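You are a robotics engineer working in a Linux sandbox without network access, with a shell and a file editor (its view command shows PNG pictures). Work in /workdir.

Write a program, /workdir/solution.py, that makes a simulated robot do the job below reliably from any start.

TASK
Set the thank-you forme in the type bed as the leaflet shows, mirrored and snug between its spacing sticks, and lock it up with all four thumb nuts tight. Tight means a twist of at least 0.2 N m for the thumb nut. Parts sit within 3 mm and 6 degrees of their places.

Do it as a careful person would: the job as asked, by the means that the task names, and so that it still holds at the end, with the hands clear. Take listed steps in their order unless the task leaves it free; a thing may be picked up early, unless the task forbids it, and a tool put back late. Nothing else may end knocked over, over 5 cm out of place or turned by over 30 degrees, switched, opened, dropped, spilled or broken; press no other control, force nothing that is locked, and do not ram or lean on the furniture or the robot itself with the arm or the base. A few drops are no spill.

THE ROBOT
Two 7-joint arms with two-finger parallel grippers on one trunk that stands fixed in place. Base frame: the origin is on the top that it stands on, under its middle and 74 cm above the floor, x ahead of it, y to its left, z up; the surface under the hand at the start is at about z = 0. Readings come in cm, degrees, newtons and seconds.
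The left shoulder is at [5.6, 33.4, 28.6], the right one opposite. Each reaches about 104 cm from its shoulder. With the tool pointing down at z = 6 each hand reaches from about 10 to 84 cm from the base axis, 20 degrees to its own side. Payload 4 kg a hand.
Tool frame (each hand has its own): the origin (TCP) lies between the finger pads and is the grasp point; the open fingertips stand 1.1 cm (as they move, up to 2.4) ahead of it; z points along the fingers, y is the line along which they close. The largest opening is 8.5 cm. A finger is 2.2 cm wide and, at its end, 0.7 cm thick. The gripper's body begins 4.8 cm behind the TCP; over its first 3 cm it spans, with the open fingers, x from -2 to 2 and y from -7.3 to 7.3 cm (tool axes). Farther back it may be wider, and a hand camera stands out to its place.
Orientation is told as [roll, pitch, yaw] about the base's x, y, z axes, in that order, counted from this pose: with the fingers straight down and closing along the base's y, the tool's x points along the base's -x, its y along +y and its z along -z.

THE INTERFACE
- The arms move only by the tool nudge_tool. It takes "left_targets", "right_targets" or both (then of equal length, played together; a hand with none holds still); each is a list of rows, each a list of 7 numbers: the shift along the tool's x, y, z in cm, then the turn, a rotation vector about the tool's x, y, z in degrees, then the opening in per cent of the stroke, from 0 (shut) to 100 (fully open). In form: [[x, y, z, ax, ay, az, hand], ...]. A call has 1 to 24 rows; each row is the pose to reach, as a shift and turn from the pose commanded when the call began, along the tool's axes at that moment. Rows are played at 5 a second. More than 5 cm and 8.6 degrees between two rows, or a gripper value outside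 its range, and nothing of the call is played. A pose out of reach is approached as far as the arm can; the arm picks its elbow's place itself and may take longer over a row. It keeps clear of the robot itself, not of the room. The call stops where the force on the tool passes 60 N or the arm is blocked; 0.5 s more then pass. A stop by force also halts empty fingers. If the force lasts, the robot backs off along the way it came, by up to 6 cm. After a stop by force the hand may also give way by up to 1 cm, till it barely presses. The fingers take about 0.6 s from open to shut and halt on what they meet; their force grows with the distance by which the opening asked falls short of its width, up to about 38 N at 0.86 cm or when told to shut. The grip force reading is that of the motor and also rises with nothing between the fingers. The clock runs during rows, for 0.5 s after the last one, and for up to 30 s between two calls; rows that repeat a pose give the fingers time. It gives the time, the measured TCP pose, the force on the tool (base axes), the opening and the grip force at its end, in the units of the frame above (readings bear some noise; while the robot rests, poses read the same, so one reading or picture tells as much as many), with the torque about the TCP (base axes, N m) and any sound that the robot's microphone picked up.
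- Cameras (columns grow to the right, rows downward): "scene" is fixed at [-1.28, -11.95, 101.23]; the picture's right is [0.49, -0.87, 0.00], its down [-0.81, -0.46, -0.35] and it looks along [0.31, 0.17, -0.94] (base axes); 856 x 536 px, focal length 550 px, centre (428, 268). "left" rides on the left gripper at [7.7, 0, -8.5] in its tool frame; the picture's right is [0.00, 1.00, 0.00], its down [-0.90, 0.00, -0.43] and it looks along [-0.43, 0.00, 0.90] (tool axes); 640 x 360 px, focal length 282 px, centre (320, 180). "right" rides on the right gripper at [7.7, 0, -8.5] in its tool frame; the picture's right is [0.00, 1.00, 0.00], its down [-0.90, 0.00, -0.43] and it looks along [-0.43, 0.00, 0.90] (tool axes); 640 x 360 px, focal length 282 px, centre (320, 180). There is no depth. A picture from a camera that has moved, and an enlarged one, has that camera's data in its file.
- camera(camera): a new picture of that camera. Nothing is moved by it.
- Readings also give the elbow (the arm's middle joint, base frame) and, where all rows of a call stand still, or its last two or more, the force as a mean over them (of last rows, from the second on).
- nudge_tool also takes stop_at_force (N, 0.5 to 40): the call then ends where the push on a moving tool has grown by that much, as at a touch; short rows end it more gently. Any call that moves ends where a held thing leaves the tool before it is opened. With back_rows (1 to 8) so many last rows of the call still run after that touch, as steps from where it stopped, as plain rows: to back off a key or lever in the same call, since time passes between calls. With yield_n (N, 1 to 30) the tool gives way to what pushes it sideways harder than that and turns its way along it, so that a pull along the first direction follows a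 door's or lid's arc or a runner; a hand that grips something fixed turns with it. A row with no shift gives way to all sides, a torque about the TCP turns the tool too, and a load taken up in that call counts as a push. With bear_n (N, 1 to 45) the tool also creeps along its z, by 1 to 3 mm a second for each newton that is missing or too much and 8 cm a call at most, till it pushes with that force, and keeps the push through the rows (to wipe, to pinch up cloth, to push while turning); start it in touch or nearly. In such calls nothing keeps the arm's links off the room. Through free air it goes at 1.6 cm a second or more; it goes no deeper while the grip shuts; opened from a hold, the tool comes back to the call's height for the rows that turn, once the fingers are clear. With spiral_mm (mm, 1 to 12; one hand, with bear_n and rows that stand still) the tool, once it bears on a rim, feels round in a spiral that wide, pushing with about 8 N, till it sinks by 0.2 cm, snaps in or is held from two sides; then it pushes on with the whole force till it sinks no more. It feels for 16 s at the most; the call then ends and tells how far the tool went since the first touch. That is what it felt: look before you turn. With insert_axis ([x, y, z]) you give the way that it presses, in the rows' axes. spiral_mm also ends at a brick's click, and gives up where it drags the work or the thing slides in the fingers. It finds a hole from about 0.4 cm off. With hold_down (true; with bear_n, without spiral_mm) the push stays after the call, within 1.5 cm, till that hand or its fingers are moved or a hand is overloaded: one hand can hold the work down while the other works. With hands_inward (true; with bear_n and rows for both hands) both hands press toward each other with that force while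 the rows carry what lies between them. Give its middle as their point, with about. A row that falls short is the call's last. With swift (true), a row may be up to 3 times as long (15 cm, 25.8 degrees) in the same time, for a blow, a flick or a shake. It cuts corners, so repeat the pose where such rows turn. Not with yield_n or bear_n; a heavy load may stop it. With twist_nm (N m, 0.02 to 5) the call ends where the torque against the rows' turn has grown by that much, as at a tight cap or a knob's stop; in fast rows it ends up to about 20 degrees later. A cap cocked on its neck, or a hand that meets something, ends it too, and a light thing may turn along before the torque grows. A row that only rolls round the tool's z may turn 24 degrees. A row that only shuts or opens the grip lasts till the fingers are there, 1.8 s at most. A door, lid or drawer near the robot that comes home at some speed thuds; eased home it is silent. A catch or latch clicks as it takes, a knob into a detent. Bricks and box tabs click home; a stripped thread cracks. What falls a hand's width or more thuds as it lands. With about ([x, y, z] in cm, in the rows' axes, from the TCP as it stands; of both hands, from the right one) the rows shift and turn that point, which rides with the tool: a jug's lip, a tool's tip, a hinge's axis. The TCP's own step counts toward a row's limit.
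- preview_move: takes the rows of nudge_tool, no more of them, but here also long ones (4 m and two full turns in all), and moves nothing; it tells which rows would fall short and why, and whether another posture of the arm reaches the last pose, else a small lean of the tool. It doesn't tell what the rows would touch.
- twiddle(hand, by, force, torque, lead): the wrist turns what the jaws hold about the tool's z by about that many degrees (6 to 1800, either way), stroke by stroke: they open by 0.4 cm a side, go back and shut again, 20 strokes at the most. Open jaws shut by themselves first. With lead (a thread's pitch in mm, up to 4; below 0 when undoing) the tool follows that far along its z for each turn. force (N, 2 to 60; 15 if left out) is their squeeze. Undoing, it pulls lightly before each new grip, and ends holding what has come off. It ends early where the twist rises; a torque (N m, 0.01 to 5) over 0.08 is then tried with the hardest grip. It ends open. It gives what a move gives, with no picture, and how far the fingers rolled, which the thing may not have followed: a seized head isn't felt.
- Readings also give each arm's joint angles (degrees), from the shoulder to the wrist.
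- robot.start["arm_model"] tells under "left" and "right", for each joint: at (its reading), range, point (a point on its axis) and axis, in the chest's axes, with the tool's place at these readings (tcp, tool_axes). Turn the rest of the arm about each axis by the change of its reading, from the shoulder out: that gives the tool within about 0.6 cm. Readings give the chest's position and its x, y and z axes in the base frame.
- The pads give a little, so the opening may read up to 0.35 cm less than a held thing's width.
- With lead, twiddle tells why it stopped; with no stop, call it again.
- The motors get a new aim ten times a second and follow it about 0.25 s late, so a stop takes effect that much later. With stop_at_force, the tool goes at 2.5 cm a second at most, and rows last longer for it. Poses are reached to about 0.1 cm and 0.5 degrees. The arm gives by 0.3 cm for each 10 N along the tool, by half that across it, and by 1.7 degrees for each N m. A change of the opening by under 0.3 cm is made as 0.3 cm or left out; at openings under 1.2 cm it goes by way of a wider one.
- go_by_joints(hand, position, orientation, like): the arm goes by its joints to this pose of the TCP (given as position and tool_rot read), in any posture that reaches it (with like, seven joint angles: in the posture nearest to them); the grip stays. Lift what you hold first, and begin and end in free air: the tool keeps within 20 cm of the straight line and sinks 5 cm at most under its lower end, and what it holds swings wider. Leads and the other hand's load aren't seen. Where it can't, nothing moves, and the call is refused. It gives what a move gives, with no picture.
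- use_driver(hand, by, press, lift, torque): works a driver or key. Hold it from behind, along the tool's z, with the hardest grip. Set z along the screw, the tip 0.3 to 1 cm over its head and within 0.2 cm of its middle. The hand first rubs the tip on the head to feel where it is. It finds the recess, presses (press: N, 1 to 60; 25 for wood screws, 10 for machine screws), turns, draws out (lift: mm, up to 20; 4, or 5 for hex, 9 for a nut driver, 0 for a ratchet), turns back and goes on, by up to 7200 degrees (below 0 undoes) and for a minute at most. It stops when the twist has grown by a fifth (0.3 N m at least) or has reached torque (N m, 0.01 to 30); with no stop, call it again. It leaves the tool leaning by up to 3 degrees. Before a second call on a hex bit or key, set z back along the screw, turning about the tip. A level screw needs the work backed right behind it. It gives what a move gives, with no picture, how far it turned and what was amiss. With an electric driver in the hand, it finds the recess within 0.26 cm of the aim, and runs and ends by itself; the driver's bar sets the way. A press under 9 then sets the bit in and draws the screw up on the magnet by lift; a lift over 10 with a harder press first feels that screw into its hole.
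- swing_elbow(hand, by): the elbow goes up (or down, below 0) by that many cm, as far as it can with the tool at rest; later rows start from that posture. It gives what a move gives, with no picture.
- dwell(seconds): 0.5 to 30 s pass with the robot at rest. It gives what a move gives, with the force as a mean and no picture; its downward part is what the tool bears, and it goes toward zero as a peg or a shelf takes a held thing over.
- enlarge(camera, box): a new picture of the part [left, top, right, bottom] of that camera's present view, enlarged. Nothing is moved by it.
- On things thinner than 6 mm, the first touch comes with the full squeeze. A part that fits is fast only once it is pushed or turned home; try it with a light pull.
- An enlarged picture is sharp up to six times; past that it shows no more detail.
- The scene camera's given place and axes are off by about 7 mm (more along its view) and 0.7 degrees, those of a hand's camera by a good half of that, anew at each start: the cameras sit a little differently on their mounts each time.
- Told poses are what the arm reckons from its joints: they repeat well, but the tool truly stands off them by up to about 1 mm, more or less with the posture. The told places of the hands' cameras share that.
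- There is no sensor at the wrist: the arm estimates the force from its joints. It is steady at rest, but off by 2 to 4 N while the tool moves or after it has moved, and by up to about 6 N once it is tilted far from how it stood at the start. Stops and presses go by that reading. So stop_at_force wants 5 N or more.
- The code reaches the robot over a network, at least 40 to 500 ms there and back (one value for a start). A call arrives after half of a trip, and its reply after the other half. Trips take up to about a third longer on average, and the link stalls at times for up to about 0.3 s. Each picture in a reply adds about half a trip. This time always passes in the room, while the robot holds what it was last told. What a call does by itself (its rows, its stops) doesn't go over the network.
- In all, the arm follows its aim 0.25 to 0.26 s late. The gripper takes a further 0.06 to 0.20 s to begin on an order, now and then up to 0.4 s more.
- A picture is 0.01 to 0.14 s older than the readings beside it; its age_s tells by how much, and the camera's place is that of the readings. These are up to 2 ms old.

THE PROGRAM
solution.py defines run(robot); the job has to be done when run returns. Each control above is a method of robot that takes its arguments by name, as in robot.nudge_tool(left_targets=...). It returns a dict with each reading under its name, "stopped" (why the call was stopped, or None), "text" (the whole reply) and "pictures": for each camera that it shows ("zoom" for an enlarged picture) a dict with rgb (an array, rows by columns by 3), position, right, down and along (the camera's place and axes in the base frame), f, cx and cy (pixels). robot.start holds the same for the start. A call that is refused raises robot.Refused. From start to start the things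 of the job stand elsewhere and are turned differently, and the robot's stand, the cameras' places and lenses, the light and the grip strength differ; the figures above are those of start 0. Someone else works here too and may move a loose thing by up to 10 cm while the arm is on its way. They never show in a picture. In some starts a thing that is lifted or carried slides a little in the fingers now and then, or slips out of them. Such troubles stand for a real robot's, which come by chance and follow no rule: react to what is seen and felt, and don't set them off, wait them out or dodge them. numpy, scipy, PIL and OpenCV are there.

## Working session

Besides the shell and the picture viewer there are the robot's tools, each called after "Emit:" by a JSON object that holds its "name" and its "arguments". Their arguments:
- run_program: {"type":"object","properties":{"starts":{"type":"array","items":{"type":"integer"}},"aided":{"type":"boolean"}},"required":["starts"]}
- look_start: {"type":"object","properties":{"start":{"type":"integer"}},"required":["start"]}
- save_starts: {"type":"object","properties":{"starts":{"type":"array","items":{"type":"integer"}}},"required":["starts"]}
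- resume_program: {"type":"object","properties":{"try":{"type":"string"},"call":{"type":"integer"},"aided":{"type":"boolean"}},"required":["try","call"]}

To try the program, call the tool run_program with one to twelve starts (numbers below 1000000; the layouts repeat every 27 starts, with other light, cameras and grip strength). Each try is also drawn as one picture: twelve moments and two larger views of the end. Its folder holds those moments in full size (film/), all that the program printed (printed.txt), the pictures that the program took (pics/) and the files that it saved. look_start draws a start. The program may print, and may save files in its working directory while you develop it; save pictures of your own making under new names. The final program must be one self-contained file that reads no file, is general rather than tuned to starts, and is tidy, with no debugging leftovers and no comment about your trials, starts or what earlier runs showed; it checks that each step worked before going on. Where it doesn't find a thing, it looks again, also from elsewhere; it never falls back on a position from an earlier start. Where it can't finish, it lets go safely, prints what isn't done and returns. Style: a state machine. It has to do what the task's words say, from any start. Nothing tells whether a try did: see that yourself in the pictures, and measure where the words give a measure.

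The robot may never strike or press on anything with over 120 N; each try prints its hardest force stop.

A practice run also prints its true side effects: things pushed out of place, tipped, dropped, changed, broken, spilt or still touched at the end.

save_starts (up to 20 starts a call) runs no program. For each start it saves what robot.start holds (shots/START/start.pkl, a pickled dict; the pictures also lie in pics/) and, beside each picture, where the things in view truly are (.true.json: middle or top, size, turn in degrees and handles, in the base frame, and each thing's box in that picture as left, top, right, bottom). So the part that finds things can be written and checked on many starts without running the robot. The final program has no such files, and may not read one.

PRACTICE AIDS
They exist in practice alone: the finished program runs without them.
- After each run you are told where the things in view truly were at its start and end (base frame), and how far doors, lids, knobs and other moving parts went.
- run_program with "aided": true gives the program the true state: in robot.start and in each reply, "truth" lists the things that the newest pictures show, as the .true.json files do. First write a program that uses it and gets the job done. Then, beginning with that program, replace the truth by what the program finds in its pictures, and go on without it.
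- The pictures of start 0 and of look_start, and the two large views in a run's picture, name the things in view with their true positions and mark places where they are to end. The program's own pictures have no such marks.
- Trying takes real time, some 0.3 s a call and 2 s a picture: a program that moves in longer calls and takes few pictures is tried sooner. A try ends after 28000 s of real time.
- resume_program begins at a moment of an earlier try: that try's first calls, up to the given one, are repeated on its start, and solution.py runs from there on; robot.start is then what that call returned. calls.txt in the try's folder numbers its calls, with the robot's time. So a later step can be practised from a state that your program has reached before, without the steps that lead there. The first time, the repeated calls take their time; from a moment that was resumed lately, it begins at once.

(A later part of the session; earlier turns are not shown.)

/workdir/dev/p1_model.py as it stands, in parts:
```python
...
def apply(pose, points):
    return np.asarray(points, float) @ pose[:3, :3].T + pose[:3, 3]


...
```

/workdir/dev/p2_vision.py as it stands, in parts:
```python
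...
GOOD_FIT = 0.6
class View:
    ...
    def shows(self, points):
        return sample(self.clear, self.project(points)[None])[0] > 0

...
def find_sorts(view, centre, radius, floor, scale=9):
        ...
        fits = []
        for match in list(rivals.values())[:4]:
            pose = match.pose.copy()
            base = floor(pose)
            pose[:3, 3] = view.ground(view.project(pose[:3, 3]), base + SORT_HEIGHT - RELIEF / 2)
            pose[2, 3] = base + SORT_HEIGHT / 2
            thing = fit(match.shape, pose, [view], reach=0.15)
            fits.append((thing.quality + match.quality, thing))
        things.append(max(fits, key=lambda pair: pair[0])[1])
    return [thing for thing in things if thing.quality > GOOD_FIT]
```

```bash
                options.append((cost, arm, tool))
        for _, arm, tool in sorted(options, key=lambda option: option[0]):
            if arm.reaches(tool):
                self.arm = arm
                arm.travel(tool)
                return
        raise Trouble("no camera can be brought there")

    def find_bed(self):
        for arm in self.rig.arms:
            self.bed = find_bed(arm.look())
            if self.bed is not None:
                return self.calibrate
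        for bearing, arm in product((25, 0, 50), self.rig.arms):
            for yaw in (60, 100):
                arm.fly(shift(*arm.shoulder[:2], 34) @ turn(z=-arm.side * bearing) @ shift(30)
                        @ turn(z=-arm.side * (yaw - bearing / 2)) @ turn(y=-12) @ DOWN)
                self.bed = find_bed(arm.look())
                if self.bed is not None:
                    return self.calibrate
        raise Trouble("the bed is not to be seen")

    def calibrate(self):
        self.rig.obstacles = ROBOT_BOXES + [(self.bed @ pose, *rest) for pose, *rest in ROOM_BOXES]
        for arm in self.rig.arms[::-1]:
            middle = shift(*apply(self.bed, BED_MIDDLE))
            rolls = np.array([-135, -80, -25, 25, 80, 135]) * (1 if arm.roll(arm.pose) < 0 else -1)
            views = []
            for roll, aside in zip(rolls, (8, -8, 8, -8, 8, -8)):
                poses = [middle @ turn(z=arm.bearing(middle)) @ turn(y=-lean) @ turn(z=180 + roll)
                         @ shift(2, y, 18) @ DOWN for lean in (0, 8, -8, 16) for y in (aside, -aside, 0)]
                pose = next(filter(arm.reaches, poses), None)
                if pose is not None:
                    arm.travel(pose)
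                    views.append(arm.look(apply(self.bed, BED_MIDDLE + 1.1 * BED.corners)))
            x, quality = fit_edges(
                BED, views, lambda x, view: inv(view.pose @ motion(x[6:])) @ self.bed @ motion(x),
                (2, 2, 0.01, 0.02, 0.02, 5, 0.4, 0.4, 0.6, 0.4, 0.4, 0.4), 1.5)
            self.calq = quality
            if len(views) < 3 or quality < GOOD_FIT:
                raise Trouble("the cameras could not be calibrated on the bed")
            self.bed = self.bed @ motion(x * (1, 1, 0, 0, 0, 1, *[0] * 6))
            arm.mount_error = arm.mount_error @ motion(x[6:])
            rim = apply(self.bed, BED_MIDDLE + (BED.edges[:, 0] - BED_MIDDLE) * (1.25, 1.25, 0))
            colours = np.vstack([sample(view.log_colour(), view.project(rim)[None])[0][view.shows(rim)]
                                 for view in views])
            arm.table_colour = np.median(colours - colours[:, 1:2], axis=0)
            self.arm = arm
        return self.survey

    def survey(self):
        for spot in SURVEY:
            point = apply(self.bed, (*spot, 0))
            self.look_at(point, 36)
            view = self.arm.look()
            self.things += find_plain_parts(view, self.floor)
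            if spot[0] > 30:
                self.things += find_sorts(self.arm.look(around(point, 16)), point, 18, lambda pose: CASE_Z)
        return None


E
cat > hooks.py <<'E'

# ================= development harness =================
import time as _time, pickle as _pickle, traceback as _tb
_LOG=open('log.txt','w',buffering=1); _VIEWS=[]; _N=[0]; _TRUTH=[None]
def _log(*a): print(*a,file=_LOG)
def _p(T): return '(%.2f %.2f %.2f y%.1f t%.1f)'%(*T[:3,3],heading(T[:,0]),np.degrees(np.arccos(np.clip(abs(T[2,2]),0,1))))
_call=Rig.call
def _call2(self,control,**a):
    t=_time.time(); _N[0]+=1
    try: r=_call(self,control,**a)
    except Trouble as e: _N[0]-=1; _log('   refused',e); raise
    if r.get('truth'): _TRUTH[0]=r['truth']
    h=a.get('hand') or a.get('camera') or ('left' if 'left_targets' in a else 'right')
    if 'left_position' in r:
        _log('   #%d %s %s n%d'%(_N[0],control[:5],h[0],len(a.get(h+'_targets',[]))),{k:v for k,v in a.items() if 'targets' not in k and k!='hand'} or '',*[str(r[h+'_'+k]).replace(' ','') for k in('position','tool_rot','wrist_force','finger_gap')],'q',np.round(r[h+'_joint angles']).astype(int)[[2,3,5,6]],'t%.0f'%r['clock'],(r['stopped'] or '')[:90],{k:v for k,v in r.items() if not k.startswith(('left','right','chest','truth','text','pictures','stopped','clock'))} or '')
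    return r
Rig.call=_call2
_look=Arm.look
def _look2(self,points=None):
    v=_look(self,points); v.n=_N[0]
    _VIEWS.append(dict(n=_N[0],arm=self.name,gap=self.gap,err=self.mount_error,col=v.table_colour,tool=self.pose,truth=_TRUTH[0],bed=_JOB[0].bed)); _log('   #%d look'%_N[0],self.name,'f%.0f'%v.f)
    return v
Arm.look=_look2
_JOB=[None]
def _cmp(t):
    if not _TRUTH[0]: return ''
    b=min(_TRUTH[0],key=lambda u:norm(np.array(u['centre'])-t.pose[:3,3]))
    d=t.pose[:3,3]-b['centre']
    return '' if norm(d)>2 else '~%s d(%.2f %.2f %.2f) y%.0f tilt%d'%(b['name'].replace('letter ','')[:7],*d,wrap(heading(t.pose[:,0])-b['yaw']-180),b['tilt'])
def _t(t): return '%s %s q%.2f %s'%(t.shape.name,_p(t.pose),t.quality,_cmp(t))
E
cat > hooks_survey.py <<'E'
def run(robot):
    job=_JOB[0]=Job(robot); st=job.find_bed; t0=_time.time()
    try:
        while st:
            _log('STATE',st.__name__,'real %.0f'%(_time.time()-t0)); st=st()
            _log(' bed',_p(job.bed),getattr(job,'calq',0))
    except Exception: _log(_tb.format_exc())
    for a in job.rig.arms: _log(' cal',between(np.eye(4),a.mount_error).round(2),a.table_colour)
    for t in job.things: _log(' thing',_t(t))
    _log('real %.0f'%(_time.time()-t0))
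    _pickle.dump(_VIEWS,open('views.pkl','wb'))
E
cat p1_model.py p2_vision.py p3_arm.py p4_job.py hooks.py hooks_survey.py > ../solution.py
cat p1_model.py p2_vision.py p3_arm.py p4_job.py > core.py
cat > t1.py <<'E'
from core import *
import pickle,time
from mont import mont
L=pickle.load(open('/workdir/runs/003_start0/log.pkl','rb'))
cal=np.load('cal0.npy')
def mk(pic,err,gap=8.5):
    view=View(pic,gap,err,None); colours = view.log_colour()[view.clear > 0]
    view.table_colour = np.median(colours[colours[:, 1] > np.median(colours[:, 1])] @ (np.eye(3) - [[0], [1], [0]]), axis=0); return view
v=mk(L[7]['pic'],np.eye(4)); print(v.table_colour,find_bed(v))
v=mk(L[11]['pic'],motion(cal[8:14])); t=time.time()
for s in find_sorts(v,np.array([33,33,0]),16,lambda p:.5): print(s.shape.name,s.pose[:3,3].round(2),heading(s.pose[:,0]).round(),round(s.quality,2))
print(time.time()-t)
v=mk(L[12]['pic'],motion(cal[14:20]))
for s in find_plain_parts(v,lambda p:0): print(s.shape.name,s.pose[:3,3].round(2),heading(s.pose[:,0]).round(),round(s.quality,2))
for s in range(20):
    d=pickle.load(open(f'/workdir/shots/{s}/start.pkl','rb'))
    r=[find_bed(mk(d['pictures'][h],np.eye(4))) for h in('left','right')]
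    print(s,[None if b is None else (b[:2,3].round(1).tolist(),round(heading(b[:,0]))) for b in r],end='; ')
E
python3 t1.py
```

```text
[ 0.11087179  0.         -0.25236988] None
heart [26.2  42.71  1.65] -84.0 0.93
heart [33.23 42.85  1.65] 87.0 0.83
U [33.51 24.77  1.65] -89.0 0.91
O [26.38 30.68  1.65] -88.0 0.94
T [33.42 30.79  1.65] 91.0 0.86
Y [40.38 36.96  1.65] 91.0 0.76
A [26.47 24.68  1.65] 94.0 0.89
N [26.27 36.7   1.65] 91.0 0.92
E [33.31 36.83  1.65] 91.0 0.85
R [40.45 30.9   1.65] 88.0 0.82
A [40.31 43.08  1.65] -89.0 0.74
2.6530070304870605
spacing stick [ 39.28 -14.91   0.69] 75.0 0.96
spacing stick [ 29.58 -18.84   0.7 ] 102.0 0.95
thumb nut [ 41.62 -25.97   0.8 ] 1.0 0.76
thumb nut [ 36.93 -36.76   0.8 ] 134.0 0.74
thumb nut [ 34.53 -30.62   0.8 ] 135.0 0.9
0 [None, ([46.4, -3.5], 90)]; 1 [None, None]; 2 [([40.9, 10.7], 45), None]; 3 [([41.5, 17.2], 45), None]; 4 [None, None]; 5 [None, None]; 6 [None, ([44.9, 7.3], 45)]; 7 [([48.0, 17.0], 45), None]; 8 [([41.3, -9.2], 90), None]; 9 [([51.7, 13.6], 45), None]; 10 [None, None]; 11 [None, None]; 12 [None, ([44.3, 6.5], 45)]; 13 [None, None]; 14 [([41.2, 10.0], 45), None]; 15 [None, None]; 16 [None, None]; 17 [None, None]; 18 [([46.1, -3.8], 90), ([46.2, -3.8], 90)]; 19 [None, ([47.0, -3.7], 90)]; 
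```

```bash
cd /workdir/dev; python3 - <<'E'
s=open('p2_vision.py').read()
s=s.replace("""        things.append(max(fits, key=lambda pair: pair[0])[1])
    return [thing for thing in things if thing.quality > GOOD_FIT]""","""        things.append(max(fits, key=lambda pair: pair[0])[1])
    return [thing for thing in things if thing.quality > GOOD_FIT
            and view.shows(apply(thing.pose, thing.shape.corners[1::2])).all()]""")
open('p2_vision.py','w').write(s)
E
cat p1_model.py p2_vision.py p3_arm.py p4_job.py hooks.py hooks_survey.py > ../solution.py
```

```text
(no output)
```

Emit:
{"name": "run_program", "arguments": {"starts": [1,4,10,13], "aided": true}}

```text
start 1: the program ran to its end; ended at 1 s after 3 calls; force stops 0; side effects: none; picture: runs/006_start1/film.png
truly, at the start (base frame, cm): spacing stick middle [13.9, 10.9, 0.7], turned -136.0 degrees; letter t type middle [54.1, 36.9, 1.7], turned -145.0 degrees; letter h type middle [68.0, 38.0, 1.7], turned 35.0 degrees; letter a type middle [45.2, 39.2, 1.7], turned -142.0 degrees; letter n type middle [55.1, 46.0, 1.7], turned -145.0 degrees; letter k type middle [53.2, 27.7, 1.7], turned 33.0 degrees; spacing stick middle [15.3, 8.0, 0.7], turned -135.0 degrees; heart ornament middle [64.0, 43.7, 1.7], turned -149.0 degrees; letter y type middle [63.1, 34.6, 1.7], turned -145.0 degrees; letter o type middle [50.1, 42.6, 1.7], turned -143.0 degrees; letter u type middle [49.2, 33.4, 1.7], turned 35.0 degrees; heart ornament middle [60.0, 49.5, 1.7], turned 39.0 degrees; spacing stick middle [28.0, -3.5, 0.7], turned 62.0 degrees; lock bar middle [21.6, 27.9, 0.7], turned 100.0 degrees; lock bar middle [8.7, 20.3, 0.7], turned -142.0 degrees; thumb nut middle [2.3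, 8.3, 0.8], turned -172.0 degrees
truly, at the end (base frame, cm): spacing stick middle [13.9, 10.9, 0.7], turned -136.0 degrees; letter t type middle [54.1, 36.9, 1.7], turned -145.0 degrees; letter h type middle [68.0, 38.0, 1.7], turned 35.0 degrees; letter a type middle [45.2, 39.2, 1.7], turned -142.0 degrees; letter n type middle [55.1, 46.0, 1.7], turned -145.0 degrees; letter k type middle [53.2, 27.7, 1.7], turned 33.0 degrees; spacing stick middle [15.3, 8.0, 0.7], turned -135.0 degrees; heart ornament middle [64.0, 43.7, 1.7], turned -149.0 degrees; letter y type middle [63.1, 34.6, 1.7], turned -145.0 degrees; letter o type middle [50.1, 42.6, 1.7], turned -143.0 degrees; letter u type middle [49.2, 33.4, 1.7], turned 35.0 degrees; heart ornament middle [60.0, 49.5, 1.7], turned 39.0 degrees; spacing stick middle [28.0, -3.5, 0.7], turned 62.0 degrees; lock bar middle [21.6, 27.9, 0.7], turned 100.0 degrees; lock bar middle [8.7, 20.3, 0.7], turned -142.0 degrees; thumb nut middle [2.3, 8.3, 0.8], turned -172.0 degrees

start 4: the program ran to its end; ended at 0 s after 3 calls; force stops 0; side effects: none; picture: runs/006_start4/film.png
truly, at the start (base frame, cm): spacing stick middle [19.2, -20.8, 0.7], turned -83.0 degrees; letter t type middle [28.6, 28.6, 1.7], turned -91.0 degrees; letter h type middle [35.9, 40.4, 1.7], turned 89.0 degrees; letter n type middle [21.7, 34.7, 1.7], turned -91.0 degrees; letter k type middle [35.5, 22.4, 1.7], turned 87.0 degrees; spacing stick middle [24.7, -23.0, 0.7], turned -81.0 degrees; heart ornament middle [28.9, 40.6, 1.7], turned -95.0 degrees; letter y type middle [35.7, 34.4, 1.7], turned -91.0 degrees; letter o type middle [21.6, 28.7, 1.7], turned -89.0 degrees; letter u type middle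 [28.5, 22.6, 1.7], turned 89.0 degrees; heart ornament middle [21.9, 40.7, 1.7], turned 93.0 degrees; spacing stick middle [32.7, -19.3, 0.7], turned 124.0 degrees; lock bar middle [9.0, -18.1, 0.7], turned -106.0 degrees; lock bar middle [55.0, -38.8, 0.7], turned 8.0 degrees; thumb nut middle [31.4, -41.4, 0.8], turned -98.0 degrees; thumb nut middle [16.3, -32.1, 0.8], turned -120.0 degrees
truly, at the end (base frame, cm): spacing stick middle [19.2, -20.8, 0.7], turned -83.0 degrees; letter t type middle [28.6, 28.6, 1.7], turned -91.0 degrees; letter h type middle [35.9, 40.4, 1.7], turned 89.0 degrees; letter n type middle [21.7, 34.7, 1.7], turned -91.0 degrees; letter k type middle [35.5, 22.4, 1.7], turned 87.0 degrees; spacing stick middle [24.7, -23.0, 0.7], turned -81.0 degrees; heart ornament middle [28.9, 40.6, 1.7], turned -95.0 degrees; letter y type middle [35.7, 34.4, 1.7], turned -91.0 degrees; letter o type middle [21.6, 28.7, 1.7], turned -89.0 degrees; letter u type middle [28.5, 22.6, 1.7], turned 89.0 degrees; heart ornament middle [21.9, 40.7, 1.7], turned 93.0 degrees; spacing stick middle [32.7, -19.3, 0.7], turned 124.0 degrees; lock bar middle [9.0, -18.1, 0.7], turned -106.0 degrees; lock bar middle [55.0, -38.8, 0.7], turned 8.0 degrees; thumb nut middle [31.4, -41.4, 0.8], turned -98.0 degrees; thumb nut middle [16.3, -32.1, 0.8], turned -120.0 degrees

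start 10: the program ran to its end; ended at 2 s after 3 calls; force stops 0; side effects: none; picture: runs/006_start10/film.png
truly, at the start (base frame, cm): spacing stick middle [19.6, 29.9, 0.7], turned -97.0 degrees; letter t type middle [64.4, 47.4, 1.7], turned -164.0 degrees; letter h type middle [77.9, 44.0, 1.7], turned 16.0 degrees; letter a type middle [56.7, 52.4, 1.7], turned -161.0 degrees; letter n type middle [68.2, 55.8, 1.7], turned -164.0 degrees; letter k type middle [60.6, 39.0, 1.7], turned 14.0 degrees; spacing stick middle [20.4, 13.9, 0.7], turned -167.0 degrees; heart ornament middle [75.9, 50.7, 1.7], turned -168.0 degrees; letter y type middle [72.1, 42.3, 1.7], turned -164.0 degrees; letter o type middle [62.4, 54.1, 1.7], turned -162.0 degrees; letter u type middle [58.6, 45.7, 1.7], turned 16.0 degrees; heart ornament middle [74.0, 57.4, 1.7], turned 20.0 degrees; spacing stick middle [24.5, 7.0, 0.7], turned -127.0 degrees; lock bar middle [40.5, 6.1, 0.7], turned -8.0 degrees; lock bar middle [26.8, -19.4, 0.7], turned 40.0 degrees; thumb nut middle [11.1, 0.4, 0.8], turned -88.0 degrees
truly, at the end (base frame, cm): spacing stick middle [19.6, 29.9, 0.7], turned -97.0 degrees; letter t type middle [64.4, 47.4, 1.7], turned -164.0 degrees; letter h type middle [77.9, 44.0, 1.7], turned 16.0 degrees; letter a type middle [56.7, 52.4, 1.7], turned -161.0 degrees; letter n type middle [68.2, 55.8, 1.7], turned -164.0 degrees; letter k type middle [60.6, 39.0, 1.7], turned 14.0 degrees; spacing stick middle [20.4, 13.9, 0.7], turned -167.0 degrees; heart ornament middle [75.9, 50.7, 1.7], turned -168.0 degrees; letter y type middle [72.1, 42.3, 1.7], turned -164.0 degrees; letter o type middle [62.4, 54.1, 1.7], turned -162.0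 degrees; letter u type middle [58.6, 45.7, 1.7], turned 16.0 degrees; heart ornament middle [74.0, 57.4, 1.7], turned 20.0 degrees; spacing stick middle [24.5, 7.0, 0.7], turned -127.0 degrees; lock bar middle [40.5, 6.1, 0.7], turned -8.0 degrees; lock bar middle [26.8, -19.4, 0.7], turned 40.0 degrees; thumb nut middle [11.1, 0.4, 0.8], turned -88.0 degrees

start 13: the program ran to its end; ended at 2 s after 3 calls; force stops 0; side effects: none; picture: runs/006_start13/film.png
truly, at the start (base frame, cm): spacing stick middle [17.0, -26.7, 0.7], turned -110.0 degrees; letter t type middle [28.9, 23.5, 1.7], turned -89.0 degrees; letter h type middle [35.6, 35.6, 1.7], turned 91.0 degrees; letter a type middle [22.1, 17.3, 1.7], turned -86.0 degrees; letter n type middle [21.8, 29.3, 1.7], turned -89.0 degrees; letter k type middle [36.0, 17.6, 1.7], turned 89.0 degrees; spacing stick middle [25.3, -20.9, 0.7], turned -86.0 degrees; heart ornament middle [28.6, 35.5, 1.7], turned -93.0 degrees; letter y type middle [35.8, 29.6, 1.7], turned -89.0 degrees; letter o type middle [21.9, 23.3, 1.7], turned -87.0 degrees; letter u type middle [29.0, 17.5, 1.7], turned 91.0 degrees; heart ornament middle [21.6, 35.3, 1.7], turned 95.0 degrees; spacing stick middle [31.3, -19.2, 0.7], turned -73.0 degrees; lock bar middle [39.7, -18.8, 0.7], turned -106.0 degrees; lock bar middle [16.5, -7.7, 0.7], turned -123.0 degrees; thumb nut middle [17.6, -38.8, 0.8], turned -58.0 degrees
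truly, at the end (base frame, cm): spacing stick middle [17.0, -26.7, 0.7], turned -110.0 degrees; letter t type middle [28.9, 23.5, 1.7], turned -89.0 degrees; letter h type middle [35.6, 35.6, 1.7], turned 91.0 degrees; letter a type middle [22.1, 17.3, 1.7], turned -86.0 degrees; letter n type middle [21.8, 29.3, 1.7], turned -89.0 degrees; letter k type middle [36.0, 17.6, 1.7], turned 89.0 degrees; spacing stick middle [25.3, -20.9, 0.7], turned -86.0 degrees; heart ornament middle [28.6, 35.5, 1.7], turned -93.0 degrees; letter y type middle [35.8, 29.6, 1.7], turned -89.0 degrees; letter o type middle [21.9, 23.3, 1.7], turned -87.0 degrees; letter u type middle [29.0, 17.5, 1.7], turned 91.0 degrees; heart ornament middle [21.6, 35.3, 1.7], turned 95.0 degrees; spacing stick middle [31.3, -19.2, 0.7], turned -73.0 degrees; lock bar middle [39.7, -18.8, 0.7], turned -106.0 degrees; lock bar middle [16.5, -7.7, 0.7], turned -123.0 degrees; thumb nut middle [17.6, -38.8, 0.8], turned -58.0 degrees
```

```bash
cd /workdir; ls runs; for d in $(ls -d runs/* | tail -4); do echo $d; grep -v '^   #' $d/log.txt | sed -e 's/([^)]* t0\.[0-9]) q/q/' -e 's/ tilt0//' -e 's/^ thing //' | tr '\n' ';'; echo; done
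```

```text
002_start0
003_start0
004_start0
005_start0
006_start1
006_start10
006_start13
006_start4
runs/006_start1
runs/006_start10
runs/006_start13
runs/006_start4
```

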